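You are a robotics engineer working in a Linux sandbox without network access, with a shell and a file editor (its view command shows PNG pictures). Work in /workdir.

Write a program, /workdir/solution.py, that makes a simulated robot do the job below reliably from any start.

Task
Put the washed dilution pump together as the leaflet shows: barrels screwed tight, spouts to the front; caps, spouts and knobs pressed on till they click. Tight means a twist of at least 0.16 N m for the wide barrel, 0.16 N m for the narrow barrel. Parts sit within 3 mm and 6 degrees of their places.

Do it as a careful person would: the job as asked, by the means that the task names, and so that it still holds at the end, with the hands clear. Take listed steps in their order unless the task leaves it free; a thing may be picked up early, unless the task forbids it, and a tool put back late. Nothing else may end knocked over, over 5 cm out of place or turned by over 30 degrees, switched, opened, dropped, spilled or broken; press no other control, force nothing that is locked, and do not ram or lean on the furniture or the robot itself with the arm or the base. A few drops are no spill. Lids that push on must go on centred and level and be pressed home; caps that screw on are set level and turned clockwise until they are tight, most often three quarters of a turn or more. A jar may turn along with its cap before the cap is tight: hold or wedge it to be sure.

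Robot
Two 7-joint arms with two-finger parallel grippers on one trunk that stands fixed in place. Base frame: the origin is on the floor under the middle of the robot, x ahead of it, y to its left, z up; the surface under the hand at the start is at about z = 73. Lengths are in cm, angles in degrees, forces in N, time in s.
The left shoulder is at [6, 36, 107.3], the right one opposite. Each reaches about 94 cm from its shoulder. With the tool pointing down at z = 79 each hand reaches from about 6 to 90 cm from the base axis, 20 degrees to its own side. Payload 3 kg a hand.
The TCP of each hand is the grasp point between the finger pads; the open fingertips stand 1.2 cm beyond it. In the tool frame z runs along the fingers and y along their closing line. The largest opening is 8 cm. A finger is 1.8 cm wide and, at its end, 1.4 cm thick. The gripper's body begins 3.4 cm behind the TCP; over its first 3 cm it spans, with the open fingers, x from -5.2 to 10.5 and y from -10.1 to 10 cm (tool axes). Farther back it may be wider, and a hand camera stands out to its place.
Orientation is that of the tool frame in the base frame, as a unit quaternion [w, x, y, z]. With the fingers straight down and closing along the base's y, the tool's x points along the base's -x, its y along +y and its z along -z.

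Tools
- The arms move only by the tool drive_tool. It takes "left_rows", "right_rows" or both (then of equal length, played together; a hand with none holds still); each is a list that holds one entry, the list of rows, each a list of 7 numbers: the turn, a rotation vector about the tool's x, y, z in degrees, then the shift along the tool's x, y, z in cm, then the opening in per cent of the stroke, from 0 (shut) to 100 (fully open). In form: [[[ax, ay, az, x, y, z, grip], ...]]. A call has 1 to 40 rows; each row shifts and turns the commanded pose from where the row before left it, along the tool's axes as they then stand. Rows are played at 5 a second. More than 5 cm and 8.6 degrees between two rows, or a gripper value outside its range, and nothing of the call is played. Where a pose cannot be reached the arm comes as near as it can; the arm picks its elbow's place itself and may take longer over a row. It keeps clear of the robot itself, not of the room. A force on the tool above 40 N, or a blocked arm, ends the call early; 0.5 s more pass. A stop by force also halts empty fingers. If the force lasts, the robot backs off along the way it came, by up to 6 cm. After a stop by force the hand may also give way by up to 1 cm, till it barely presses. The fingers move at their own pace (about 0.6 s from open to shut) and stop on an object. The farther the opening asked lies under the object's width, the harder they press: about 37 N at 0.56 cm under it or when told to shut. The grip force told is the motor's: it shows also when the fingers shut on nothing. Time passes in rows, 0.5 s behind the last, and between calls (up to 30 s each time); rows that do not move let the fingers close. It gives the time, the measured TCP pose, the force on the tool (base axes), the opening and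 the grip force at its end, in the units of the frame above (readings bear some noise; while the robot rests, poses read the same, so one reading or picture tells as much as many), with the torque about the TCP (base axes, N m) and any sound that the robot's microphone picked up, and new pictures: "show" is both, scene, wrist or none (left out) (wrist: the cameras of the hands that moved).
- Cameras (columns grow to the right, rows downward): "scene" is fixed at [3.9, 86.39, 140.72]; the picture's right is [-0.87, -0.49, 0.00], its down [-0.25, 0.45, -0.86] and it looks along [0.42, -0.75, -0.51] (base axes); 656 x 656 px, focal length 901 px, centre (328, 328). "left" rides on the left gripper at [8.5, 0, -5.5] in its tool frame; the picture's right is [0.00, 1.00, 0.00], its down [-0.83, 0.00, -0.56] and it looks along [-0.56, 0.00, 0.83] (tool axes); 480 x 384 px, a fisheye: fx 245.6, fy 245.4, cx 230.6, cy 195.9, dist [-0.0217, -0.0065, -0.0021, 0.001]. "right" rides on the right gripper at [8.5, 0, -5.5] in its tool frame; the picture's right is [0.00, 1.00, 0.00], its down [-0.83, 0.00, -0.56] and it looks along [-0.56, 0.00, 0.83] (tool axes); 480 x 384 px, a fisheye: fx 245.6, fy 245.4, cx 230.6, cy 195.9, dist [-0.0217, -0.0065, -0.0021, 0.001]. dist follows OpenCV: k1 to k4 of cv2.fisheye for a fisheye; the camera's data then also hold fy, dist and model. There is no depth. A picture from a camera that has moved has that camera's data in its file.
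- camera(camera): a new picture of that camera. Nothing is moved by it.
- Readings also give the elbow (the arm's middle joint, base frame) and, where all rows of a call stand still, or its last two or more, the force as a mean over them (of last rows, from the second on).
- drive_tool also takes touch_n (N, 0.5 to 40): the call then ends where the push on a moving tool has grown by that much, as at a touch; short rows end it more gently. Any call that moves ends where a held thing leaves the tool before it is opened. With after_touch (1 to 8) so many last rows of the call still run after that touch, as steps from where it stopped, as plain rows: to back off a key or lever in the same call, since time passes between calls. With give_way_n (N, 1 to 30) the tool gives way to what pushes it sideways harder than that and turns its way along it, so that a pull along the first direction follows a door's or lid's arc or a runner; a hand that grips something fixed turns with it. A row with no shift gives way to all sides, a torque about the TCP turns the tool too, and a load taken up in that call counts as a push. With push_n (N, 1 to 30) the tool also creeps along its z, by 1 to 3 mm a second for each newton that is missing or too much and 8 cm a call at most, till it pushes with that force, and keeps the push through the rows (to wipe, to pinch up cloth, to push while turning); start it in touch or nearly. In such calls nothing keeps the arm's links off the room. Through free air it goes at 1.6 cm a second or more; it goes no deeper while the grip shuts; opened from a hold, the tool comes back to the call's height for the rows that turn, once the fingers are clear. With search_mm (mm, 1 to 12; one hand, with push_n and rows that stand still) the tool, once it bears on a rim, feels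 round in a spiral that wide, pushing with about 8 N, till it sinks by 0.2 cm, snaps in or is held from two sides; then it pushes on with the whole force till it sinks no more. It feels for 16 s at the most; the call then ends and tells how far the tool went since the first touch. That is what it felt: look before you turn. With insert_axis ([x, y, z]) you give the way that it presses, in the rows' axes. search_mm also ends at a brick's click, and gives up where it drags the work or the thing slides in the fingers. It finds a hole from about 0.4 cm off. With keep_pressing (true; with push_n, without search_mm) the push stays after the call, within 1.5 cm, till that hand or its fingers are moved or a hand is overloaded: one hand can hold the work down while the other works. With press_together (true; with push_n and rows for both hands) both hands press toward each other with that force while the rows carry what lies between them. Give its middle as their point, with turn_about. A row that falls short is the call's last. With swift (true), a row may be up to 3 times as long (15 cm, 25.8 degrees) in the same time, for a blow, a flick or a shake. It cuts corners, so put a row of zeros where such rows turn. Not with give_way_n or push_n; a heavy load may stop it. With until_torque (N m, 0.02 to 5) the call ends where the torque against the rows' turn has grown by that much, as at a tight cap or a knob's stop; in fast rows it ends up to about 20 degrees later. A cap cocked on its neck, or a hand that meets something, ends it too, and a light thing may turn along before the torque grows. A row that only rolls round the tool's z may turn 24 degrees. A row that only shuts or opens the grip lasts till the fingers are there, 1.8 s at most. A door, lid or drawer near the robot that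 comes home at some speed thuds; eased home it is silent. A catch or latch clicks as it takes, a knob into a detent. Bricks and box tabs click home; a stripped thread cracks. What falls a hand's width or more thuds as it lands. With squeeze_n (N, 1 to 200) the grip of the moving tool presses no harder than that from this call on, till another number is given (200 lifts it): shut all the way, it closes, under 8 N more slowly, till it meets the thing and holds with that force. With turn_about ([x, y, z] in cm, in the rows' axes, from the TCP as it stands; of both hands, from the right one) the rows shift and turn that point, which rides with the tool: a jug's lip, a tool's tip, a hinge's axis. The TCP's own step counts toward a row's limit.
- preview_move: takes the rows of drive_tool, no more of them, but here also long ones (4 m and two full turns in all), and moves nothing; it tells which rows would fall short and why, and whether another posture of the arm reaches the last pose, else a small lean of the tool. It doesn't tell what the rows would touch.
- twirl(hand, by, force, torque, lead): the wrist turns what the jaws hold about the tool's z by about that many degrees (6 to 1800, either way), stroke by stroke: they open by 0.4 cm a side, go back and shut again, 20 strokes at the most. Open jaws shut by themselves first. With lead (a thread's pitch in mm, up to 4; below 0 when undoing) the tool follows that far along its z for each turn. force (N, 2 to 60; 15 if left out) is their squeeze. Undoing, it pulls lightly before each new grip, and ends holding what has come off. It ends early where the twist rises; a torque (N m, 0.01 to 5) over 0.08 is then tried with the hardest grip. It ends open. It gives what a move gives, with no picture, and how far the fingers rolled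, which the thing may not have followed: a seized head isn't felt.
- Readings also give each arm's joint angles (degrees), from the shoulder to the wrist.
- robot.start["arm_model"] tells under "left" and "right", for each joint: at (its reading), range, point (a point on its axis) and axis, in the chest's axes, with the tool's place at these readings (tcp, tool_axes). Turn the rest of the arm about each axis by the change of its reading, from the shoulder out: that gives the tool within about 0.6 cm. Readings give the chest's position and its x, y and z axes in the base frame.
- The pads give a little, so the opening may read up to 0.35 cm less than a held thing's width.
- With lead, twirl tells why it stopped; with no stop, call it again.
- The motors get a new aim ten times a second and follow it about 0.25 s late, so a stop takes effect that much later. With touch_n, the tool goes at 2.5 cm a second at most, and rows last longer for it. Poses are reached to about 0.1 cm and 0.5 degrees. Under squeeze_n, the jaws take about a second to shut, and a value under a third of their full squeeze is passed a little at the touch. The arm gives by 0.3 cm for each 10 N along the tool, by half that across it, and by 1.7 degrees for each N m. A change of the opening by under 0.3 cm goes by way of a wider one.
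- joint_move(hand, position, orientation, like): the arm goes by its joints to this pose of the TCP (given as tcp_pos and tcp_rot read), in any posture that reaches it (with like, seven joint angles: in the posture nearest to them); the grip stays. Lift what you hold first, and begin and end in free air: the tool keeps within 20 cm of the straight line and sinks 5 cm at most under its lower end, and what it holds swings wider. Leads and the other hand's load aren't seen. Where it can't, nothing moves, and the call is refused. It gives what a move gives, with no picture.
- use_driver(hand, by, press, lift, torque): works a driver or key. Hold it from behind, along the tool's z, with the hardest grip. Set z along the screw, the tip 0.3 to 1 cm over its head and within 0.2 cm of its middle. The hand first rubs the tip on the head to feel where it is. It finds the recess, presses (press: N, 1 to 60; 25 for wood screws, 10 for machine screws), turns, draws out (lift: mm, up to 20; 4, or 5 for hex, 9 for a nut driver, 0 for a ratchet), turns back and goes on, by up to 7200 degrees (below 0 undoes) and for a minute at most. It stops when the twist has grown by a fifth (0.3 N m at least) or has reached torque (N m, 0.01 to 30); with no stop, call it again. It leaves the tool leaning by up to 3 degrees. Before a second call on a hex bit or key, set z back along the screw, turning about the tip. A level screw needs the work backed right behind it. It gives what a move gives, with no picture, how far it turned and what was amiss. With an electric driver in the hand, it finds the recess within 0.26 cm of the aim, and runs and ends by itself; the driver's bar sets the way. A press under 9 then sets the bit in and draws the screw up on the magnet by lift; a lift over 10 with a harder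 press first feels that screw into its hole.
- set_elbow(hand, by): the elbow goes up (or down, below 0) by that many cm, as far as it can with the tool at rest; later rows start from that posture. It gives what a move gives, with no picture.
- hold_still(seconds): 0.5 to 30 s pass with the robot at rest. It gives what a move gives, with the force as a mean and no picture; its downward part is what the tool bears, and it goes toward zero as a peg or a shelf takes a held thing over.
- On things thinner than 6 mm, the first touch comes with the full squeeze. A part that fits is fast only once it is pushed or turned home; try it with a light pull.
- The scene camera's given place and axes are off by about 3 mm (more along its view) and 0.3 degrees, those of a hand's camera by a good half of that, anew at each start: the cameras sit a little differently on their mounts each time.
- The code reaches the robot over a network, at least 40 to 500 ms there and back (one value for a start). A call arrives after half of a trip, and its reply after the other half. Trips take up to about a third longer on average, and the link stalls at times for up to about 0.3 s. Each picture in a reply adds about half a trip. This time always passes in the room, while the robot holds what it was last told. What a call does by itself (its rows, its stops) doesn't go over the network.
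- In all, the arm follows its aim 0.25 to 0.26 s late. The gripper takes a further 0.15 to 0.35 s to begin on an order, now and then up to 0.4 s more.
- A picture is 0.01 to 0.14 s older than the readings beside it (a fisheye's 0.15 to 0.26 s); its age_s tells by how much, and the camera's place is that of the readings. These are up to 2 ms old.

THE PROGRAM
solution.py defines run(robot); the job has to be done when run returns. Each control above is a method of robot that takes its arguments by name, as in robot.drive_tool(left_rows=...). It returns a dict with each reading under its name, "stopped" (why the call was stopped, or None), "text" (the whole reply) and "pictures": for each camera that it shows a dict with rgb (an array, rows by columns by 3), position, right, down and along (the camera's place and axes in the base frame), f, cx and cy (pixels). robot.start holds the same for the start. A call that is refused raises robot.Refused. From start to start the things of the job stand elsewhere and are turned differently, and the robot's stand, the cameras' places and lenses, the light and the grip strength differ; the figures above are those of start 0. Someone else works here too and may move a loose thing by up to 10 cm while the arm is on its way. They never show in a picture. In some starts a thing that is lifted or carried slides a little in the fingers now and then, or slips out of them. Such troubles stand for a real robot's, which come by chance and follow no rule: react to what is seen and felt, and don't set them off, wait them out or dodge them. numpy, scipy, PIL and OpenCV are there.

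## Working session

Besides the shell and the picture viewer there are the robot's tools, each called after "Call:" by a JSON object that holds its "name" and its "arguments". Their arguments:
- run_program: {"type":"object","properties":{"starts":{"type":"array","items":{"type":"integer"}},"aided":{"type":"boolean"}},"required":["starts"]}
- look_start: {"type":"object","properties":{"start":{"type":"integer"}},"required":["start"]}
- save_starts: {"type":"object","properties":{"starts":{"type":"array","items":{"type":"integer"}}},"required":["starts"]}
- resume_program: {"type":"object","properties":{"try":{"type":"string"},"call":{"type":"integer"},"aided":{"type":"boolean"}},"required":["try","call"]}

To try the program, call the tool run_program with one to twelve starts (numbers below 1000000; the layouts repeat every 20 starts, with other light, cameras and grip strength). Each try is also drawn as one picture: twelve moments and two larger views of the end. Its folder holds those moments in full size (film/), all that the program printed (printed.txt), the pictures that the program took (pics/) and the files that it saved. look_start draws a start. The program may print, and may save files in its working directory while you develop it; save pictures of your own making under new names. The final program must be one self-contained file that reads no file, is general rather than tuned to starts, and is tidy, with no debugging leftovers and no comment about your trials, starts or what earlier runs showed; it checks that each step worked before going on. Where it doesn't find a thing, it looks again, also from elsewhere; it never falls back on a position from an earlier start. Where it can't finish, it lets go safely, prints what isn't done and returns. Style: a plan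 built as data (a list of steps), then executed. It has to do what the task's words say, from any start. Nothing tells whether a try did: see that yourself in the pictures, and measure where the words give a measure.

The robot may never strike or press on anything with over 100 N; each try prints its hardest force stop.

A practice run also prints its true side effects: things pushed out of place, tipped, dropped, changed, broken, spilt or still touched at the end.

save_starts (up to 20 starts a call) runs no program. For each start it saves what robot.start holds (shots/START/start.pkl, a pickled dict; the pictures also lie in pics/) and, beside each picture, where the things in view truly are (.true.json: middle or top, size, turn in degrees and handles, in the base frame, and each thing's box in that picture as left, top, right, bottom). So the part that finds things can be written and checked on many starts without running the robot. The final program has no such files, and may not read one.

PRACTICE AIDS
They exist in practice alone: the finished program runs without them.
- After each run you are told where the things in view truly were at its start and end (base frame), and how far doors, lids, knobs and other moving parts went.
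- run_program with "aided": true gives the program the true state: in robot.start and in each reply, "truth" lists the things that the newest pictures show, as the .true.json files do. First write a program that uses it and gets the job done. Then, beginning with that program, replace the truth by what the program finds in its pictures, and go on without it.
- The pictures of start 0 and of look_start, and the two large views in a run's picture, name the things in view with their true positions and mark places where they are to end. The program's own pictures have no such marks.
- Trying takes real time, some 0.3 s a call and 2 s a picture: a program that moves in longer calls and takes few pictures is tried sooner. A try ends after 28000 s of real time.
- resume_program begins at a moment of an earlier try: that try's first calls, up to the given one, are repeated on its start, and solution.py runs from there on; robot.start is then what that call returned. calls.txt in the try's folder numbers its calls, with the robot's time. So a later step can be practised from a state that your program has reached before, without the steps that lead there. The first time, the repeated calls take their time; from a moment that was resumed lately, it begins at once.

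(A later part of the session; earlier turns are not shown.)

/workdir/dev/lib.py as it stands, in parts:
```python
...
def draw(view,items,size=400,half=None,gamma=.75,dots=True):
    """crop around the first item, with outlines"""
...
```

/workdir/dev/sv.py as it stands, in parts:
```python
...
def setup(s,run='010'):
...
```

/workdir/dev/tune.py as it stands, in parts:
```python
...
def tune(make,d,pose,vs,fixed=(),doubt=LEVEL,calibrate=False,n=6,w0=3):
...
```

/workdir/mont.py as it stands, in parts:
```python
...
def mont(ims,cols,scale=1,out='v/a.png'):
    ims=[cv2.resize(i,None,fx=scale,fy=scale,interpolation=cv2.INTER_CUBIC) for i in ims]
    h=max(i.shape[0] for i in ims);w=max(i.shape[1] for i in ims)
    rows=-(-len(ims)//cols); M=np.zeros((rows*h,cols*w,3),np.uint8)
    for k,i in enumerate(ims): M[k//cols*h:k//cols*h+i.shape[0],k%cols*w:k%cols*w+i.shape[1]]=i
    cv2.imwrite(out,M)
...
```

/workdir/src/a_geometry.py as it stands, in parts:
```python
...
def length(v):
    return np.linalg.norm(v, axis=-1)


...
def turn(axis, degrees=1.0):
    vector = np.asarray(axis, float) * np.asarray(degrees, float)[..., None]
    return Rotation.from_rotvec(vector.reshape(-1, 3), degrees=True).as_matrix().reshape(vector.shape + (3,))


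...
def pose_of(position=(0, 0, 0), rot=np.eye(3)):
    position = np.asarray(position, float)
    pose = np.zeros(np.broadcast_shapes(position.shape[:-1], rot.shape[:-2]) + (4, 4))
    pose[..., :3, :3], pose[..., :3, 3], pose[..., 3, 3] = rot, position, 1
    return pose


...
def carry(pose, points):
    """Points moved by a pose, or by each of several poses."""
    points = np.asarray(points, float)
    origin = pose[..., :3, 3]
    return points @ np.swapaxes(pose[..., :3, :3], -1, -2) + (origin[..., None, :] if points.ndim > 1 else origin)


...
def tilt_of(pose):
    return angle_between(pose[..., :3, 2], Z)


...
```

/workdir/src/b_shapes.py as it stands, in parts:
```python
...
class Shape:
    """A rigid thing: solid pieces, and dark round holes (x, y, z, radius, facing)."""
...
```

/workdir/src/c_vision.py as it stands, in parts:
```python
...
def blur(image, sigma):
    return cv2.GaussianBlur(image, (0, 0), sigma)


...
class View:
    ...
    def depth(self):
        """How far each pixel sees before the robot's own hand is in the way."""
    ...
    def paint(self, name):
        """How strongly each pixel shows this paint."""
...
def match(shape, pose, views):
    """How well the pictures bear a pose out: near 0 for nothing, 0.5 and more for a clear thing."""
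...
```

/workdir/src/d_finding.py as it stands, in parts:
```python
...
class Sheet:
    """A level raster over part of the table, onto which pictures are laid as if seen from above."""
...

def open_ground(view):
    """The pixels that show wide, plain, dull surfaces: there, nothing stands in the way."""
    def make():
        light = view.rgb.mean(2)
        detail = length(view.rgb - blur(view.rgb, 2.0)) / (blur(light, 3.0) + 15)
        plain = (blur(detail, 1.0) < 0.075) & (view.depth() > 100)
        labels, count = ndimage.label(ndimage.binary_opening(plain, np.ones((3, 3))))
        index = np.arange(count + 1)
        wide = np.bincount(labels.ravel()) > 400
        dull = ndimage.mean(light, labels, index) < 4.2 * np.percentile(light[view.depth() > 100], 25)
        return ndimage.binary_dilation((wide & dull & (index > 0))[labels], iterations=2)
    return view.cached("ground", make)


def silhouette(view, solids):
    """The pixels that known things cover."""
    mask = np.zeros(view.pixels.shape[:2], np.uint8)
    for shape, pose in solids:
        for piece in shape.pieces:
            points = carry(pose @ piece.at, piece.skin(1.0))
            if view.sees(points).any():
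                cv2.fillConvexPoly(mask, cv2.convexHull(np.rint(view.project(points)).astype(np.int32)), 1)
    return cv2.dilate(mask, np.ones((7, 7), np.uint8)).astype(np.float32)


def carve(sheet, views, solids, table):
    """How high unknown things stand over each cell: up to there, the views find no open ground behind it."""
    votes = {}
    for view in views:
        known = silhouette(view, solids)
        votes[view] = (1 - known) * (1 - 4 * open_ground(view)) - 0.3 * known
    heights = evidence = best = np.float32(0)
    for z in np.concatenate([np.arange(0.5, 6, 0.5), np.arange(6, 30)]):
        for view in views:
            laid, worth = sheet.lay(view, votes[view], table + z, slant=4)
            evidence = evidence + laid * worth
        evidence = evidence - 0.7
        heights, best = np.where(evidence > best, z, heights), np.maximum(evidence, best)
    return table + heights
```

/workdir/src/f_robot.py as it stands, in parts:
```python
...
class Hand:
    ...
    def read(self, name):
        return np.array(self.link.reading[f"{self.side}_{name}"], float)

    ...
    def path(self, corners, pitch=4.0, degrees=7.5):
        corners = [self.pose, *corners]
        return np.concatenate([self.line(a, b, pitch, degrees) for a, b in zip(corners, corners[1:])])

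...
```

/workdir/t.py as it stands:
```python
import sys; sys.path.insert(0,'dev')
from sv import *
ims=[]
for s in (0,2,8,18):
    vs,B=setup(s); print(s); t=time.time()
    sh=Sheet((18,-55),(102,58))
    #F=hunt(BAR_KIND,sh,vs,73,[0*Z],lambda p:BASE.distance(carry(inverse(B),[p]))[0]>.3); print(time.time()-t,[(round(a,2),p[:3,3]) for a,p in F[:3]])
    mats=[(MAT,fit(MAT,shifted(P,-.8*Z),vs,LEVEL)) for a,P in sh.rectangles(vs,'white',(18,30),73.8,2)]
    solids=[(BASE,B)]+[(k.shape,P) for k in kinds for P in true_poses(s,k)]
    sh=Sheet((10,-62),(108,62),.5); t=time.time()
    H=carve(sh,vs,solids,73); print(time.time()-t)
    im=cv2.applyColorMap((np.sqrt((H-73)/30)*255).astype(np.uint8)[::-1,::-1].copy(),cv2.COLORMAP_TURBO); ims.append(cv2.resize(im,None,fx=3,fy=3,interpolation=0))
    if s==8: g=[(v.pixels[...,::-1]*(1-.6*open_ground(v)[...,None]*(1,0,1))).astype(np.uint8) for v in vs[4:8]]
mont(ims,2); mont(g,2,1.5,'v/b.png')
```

View /workdir/v/a.png

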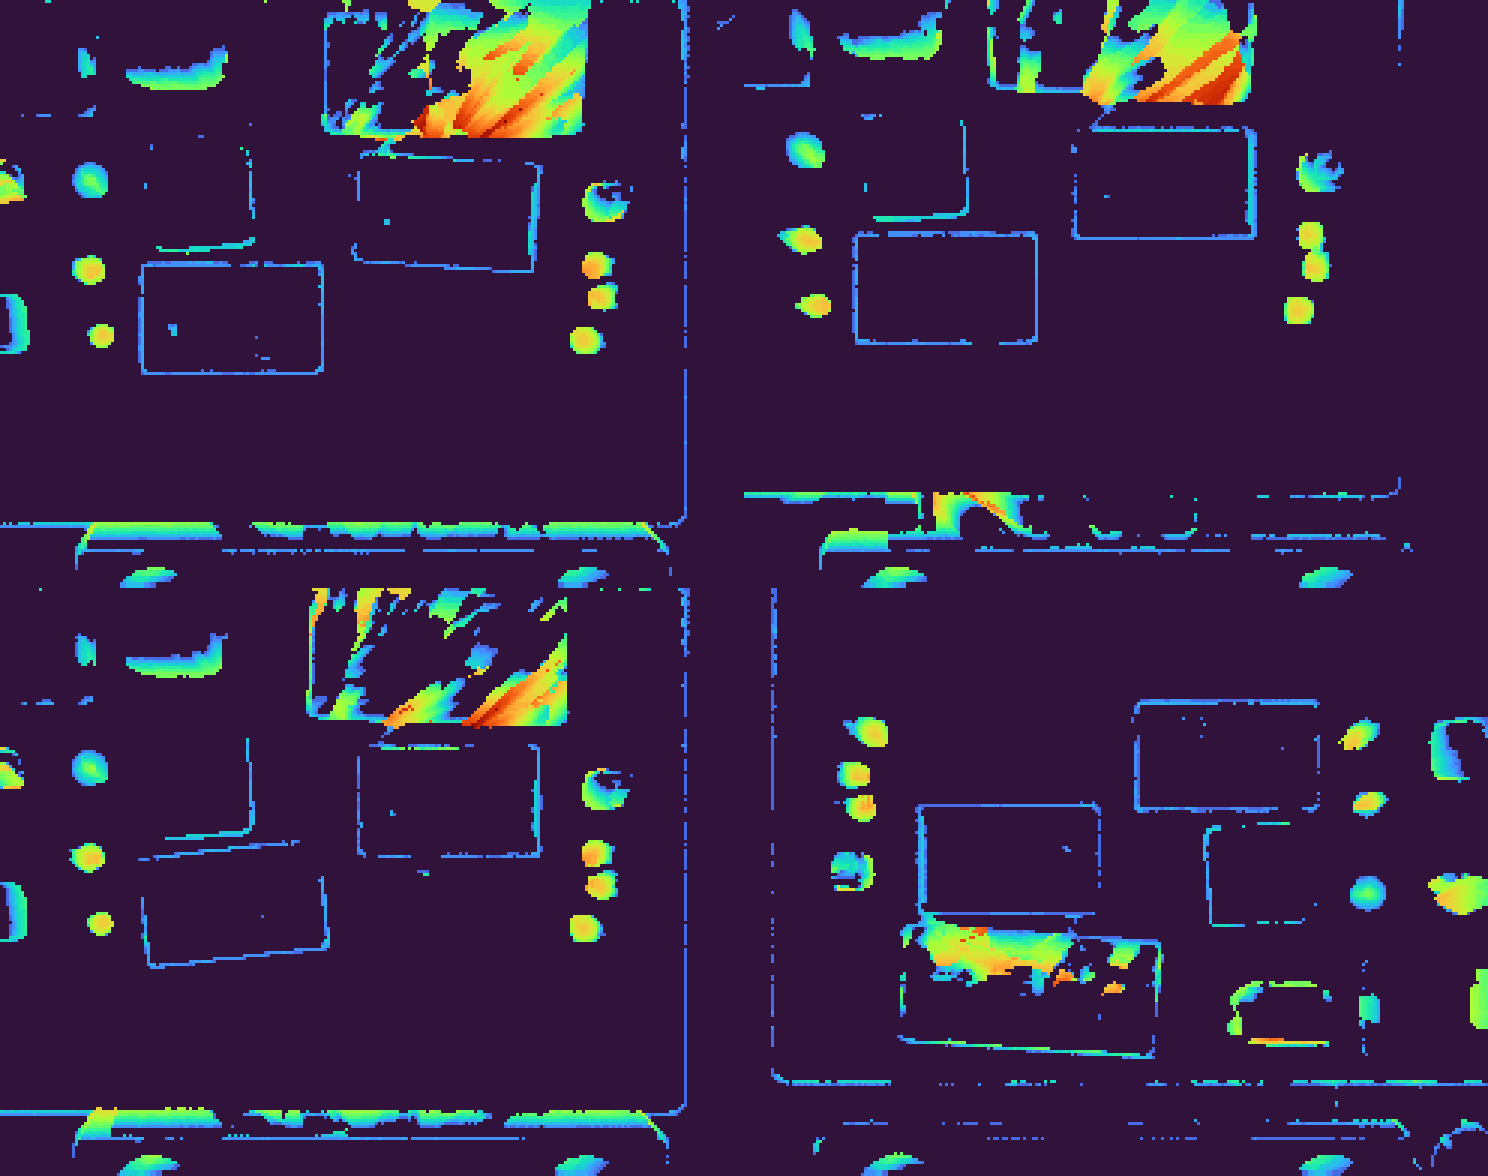

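View /workdir/v/b.png

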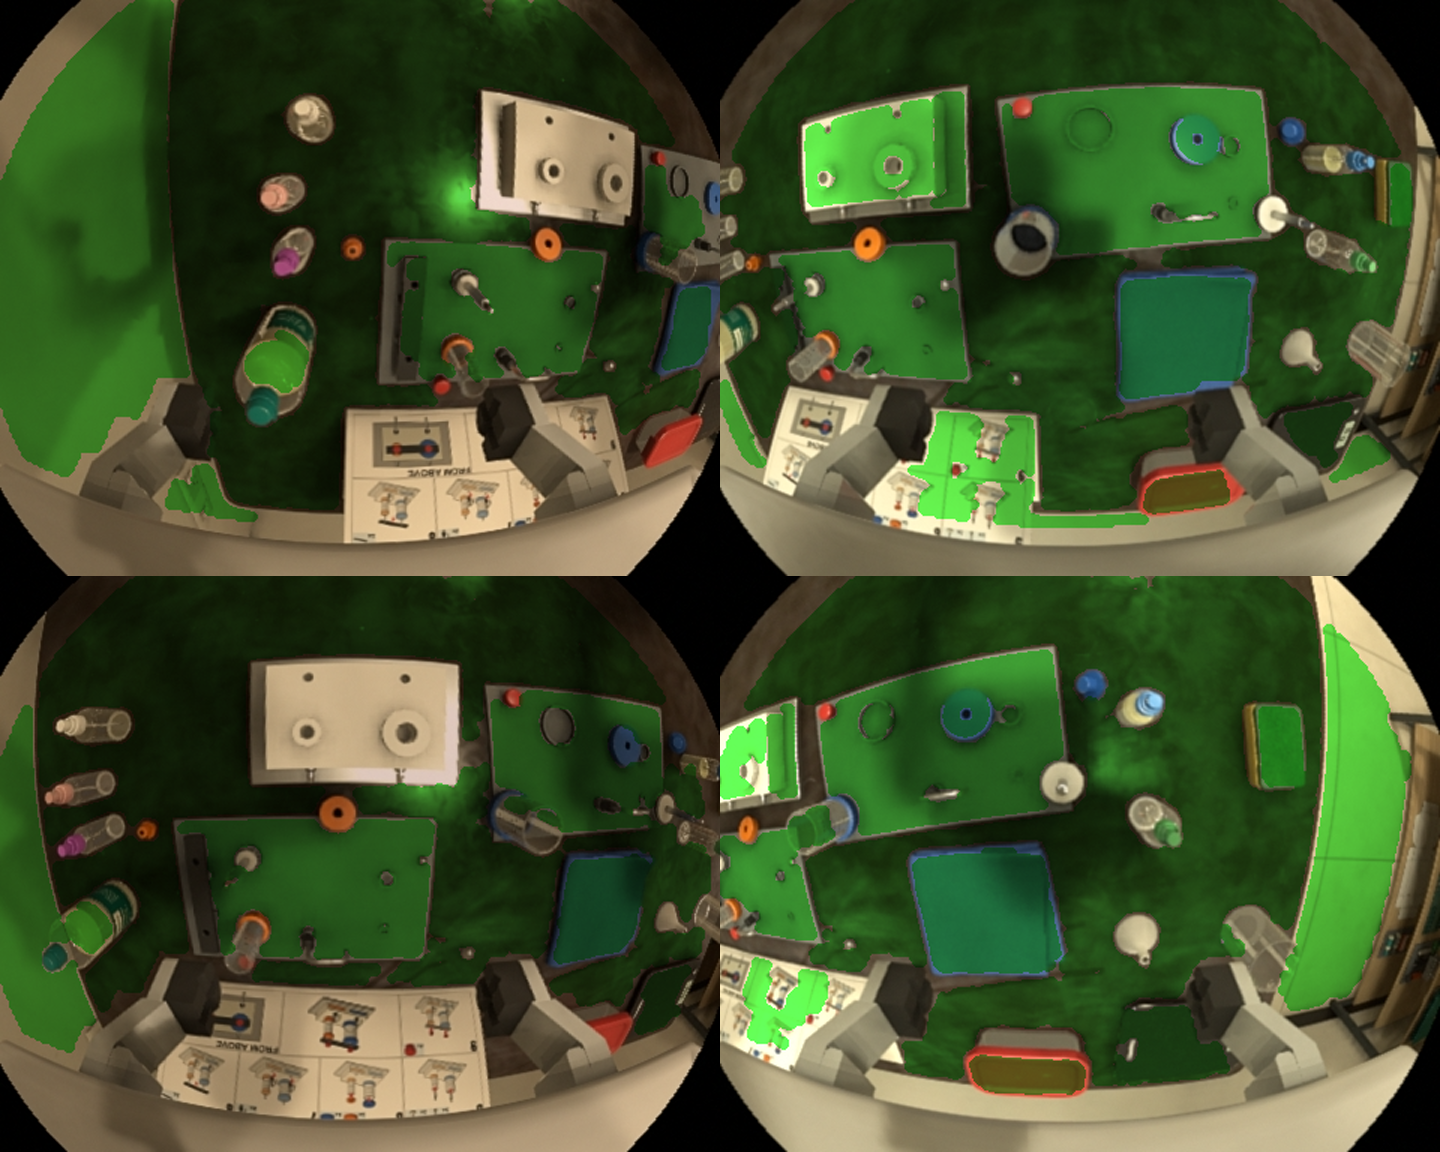

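```bash
cd /workdir && python3 - <<'EOF'
s=open('src/d_finding.py').read()
i=s.index('def open_ground'); j=s.index('def silhouette')
s=s[:i]+'''def open_ground(view, mats):
    """The pixels that show plain stretches of table, mat or cloth: there, nothing stands in the way."""
    light, beyond_hand = view.rgb.mean(2), view.depth() > 100
    detail = length(view.rgb - blur(view.rgb, 2.0)) / (blur(light, 3.0) + 15)
    labels, count = ndimage.label(ndimage.binary_opening((blur(detail, 1.0) < 0.07) & beyond_hand, np.ones((3, 3))))
    size, light_of, mat_of, blue_of = (np.bincount(labels.ravel(), image.ravel()) for image in (
        np.ones_like(light), light, silhouette(view, mats), view.paint("blue")))
    dark = light_of < 2.0 * np.percentile(light[beyond_hand], 15) * size
    ground = (size > 250) & (dark | (mat_of > 0.9 * size)) | (blue_of > np.maximum(0.8 * size, 900))
    return ndimage.binary_dilation(ground[labels] & (labels > 0), iterations=2).astype(np.float32)


'''+s[j:]
s=s.replace('def carve(sheet, views, solids, table):','def carve(sheet, views, solids, mats, table):').replace('open_ground(view))','open_ground(view, mats))')
open('src/d_finding.py','w').write(s)
s=open('t.py').read()
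s=s.replace("solids,73","solids,mats,73").replace('open_ground(v)','open_ground(v,mats)').replace("Sheet((10,-62),(108,62),.5)","Sheet((22,-62),(108,62),.5)").replace("s==8","s==18").replace('vs[4:8]','vs[0:4]').replace("mont(g,2,1.5","mont(g,2,1").replace('fx=3,fy=3','fx=2.5,fy=2.5')
s=s.replace("    im=cv2.app","    print(H.max(),[H[int((x-22)*2),int((y+62)*2)] for x,y in ((51.2,-35.5),(74.4,-38.9),(60.6,43.8))])\n    im=cv2.app")
open('t.py','w').write(s)
EOF
python3 t.py
```

```text
0
1.9598572254180908
102.0 [np.float64(85.0), np.float64(91.0), np.float64(73.0)]
2
1.7737886905670166
101.0 [np.float64(73.0), np.float64(73.0), np.float64(74.0)]
8
1.8695323467254639
102.0 [np.float64(85.0), np.float64(91.0), np.float64(73.0)]
18
1.8674004077911377
102.0 [np.float64(73.0), np.float64(73.0), np.float64(91.0)]
```

View /workdir/v/a.png

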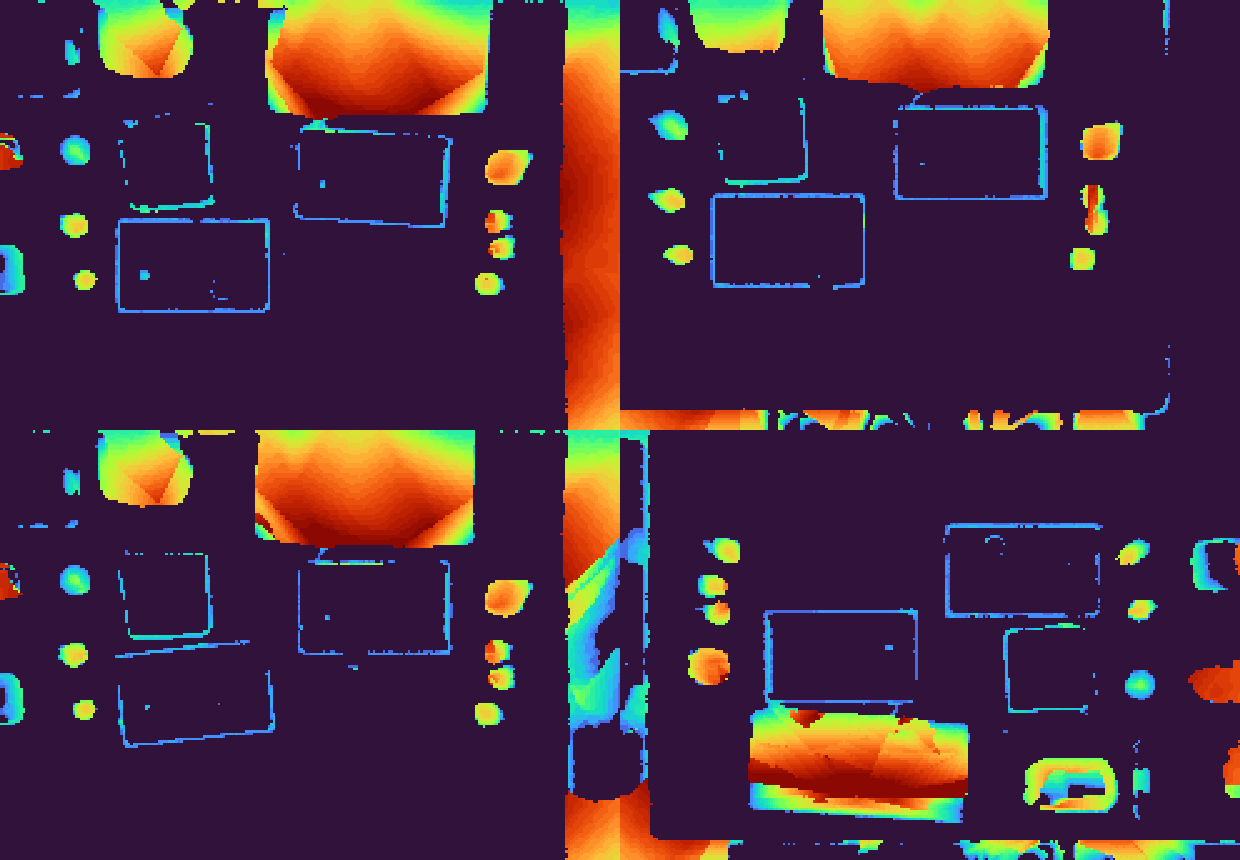

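View /workdir/v/b.png

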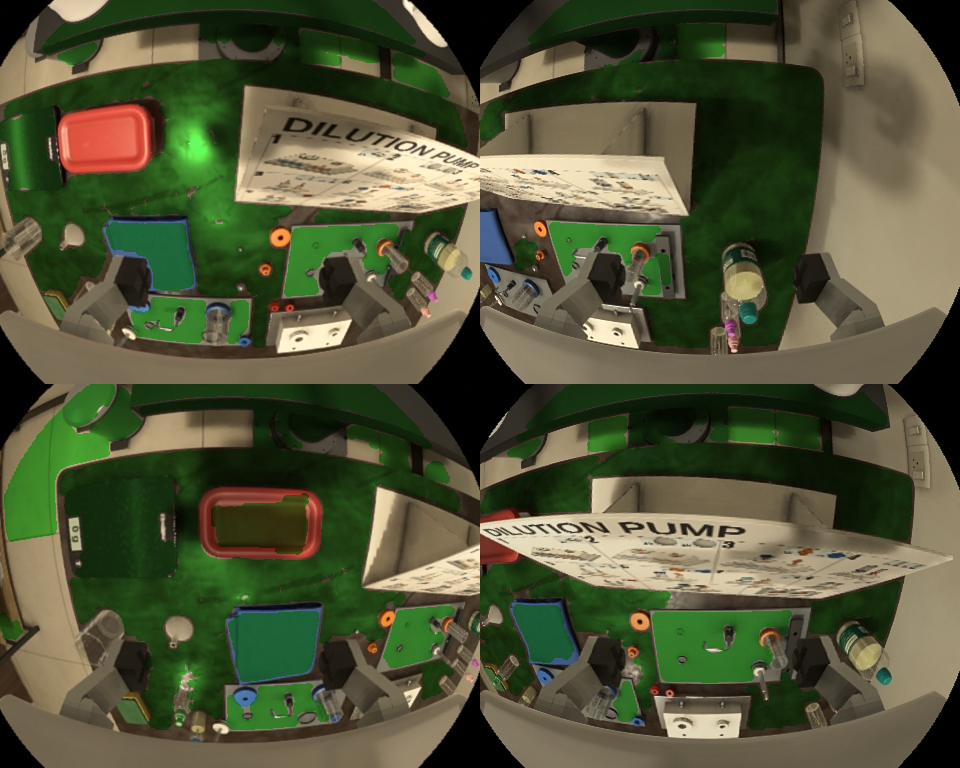

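```bash
cd /workdir && cat > t.py <<'EOF'
import sys; sys.path.insert(0,'dev')
from sv import *
from tune import tune
def leaf(d): return Shape([Box((0,-d[0],0),(0.2,d[0],d[1]),'white')],pitch=1)
ims=[]
for s,P in((18,pose_of((51.6,13.3,73.2),turn(Z,176)@turn(Y,25))),(0,pose_of((86.6,-13.2,73.2),turn(Z,0)@turn(Y,25)))):
    vs,B=setup(s)
    best=max(((match(leaf([21,29.7]),Q,vs),Q) for l in range(15,45,3) for Q in [fit(leaf([21,29.7]),P@pose_of(rot=turn(Y,l-25)),vs,windows=(8,5,3))]),key=lambda a:a[0])
    d,Q=tune(leaf,[21,29.7],best[1],vs,doubt=FREE,w0=6,n=10); print(tilt_of(Q),carry(Q,(0,0,d[1])))
    ims+=[draw(v,[(leaf(d),Q)],400,half=240) for v in (vs[0],vs[3],vs[5],vs[8])]
mont(ims,4)
EOF
python3 t.py
```

```text
[21.02 29.73] [50.45 13.66 73.34] [-46.16   1.64 169.83] match 0.7952803144799524 rms 0.3367259913226287
30.408681025543917 [35.44 14.74 98.97]
[20.96 29.7 ] [ 86.18 -13.37  73.56] [ 0.04 29.79 -0.17] match 0.853362088695757 rms 0.2907387867022183
29.78541967135009 [100.93 -13.41  99.34]
```

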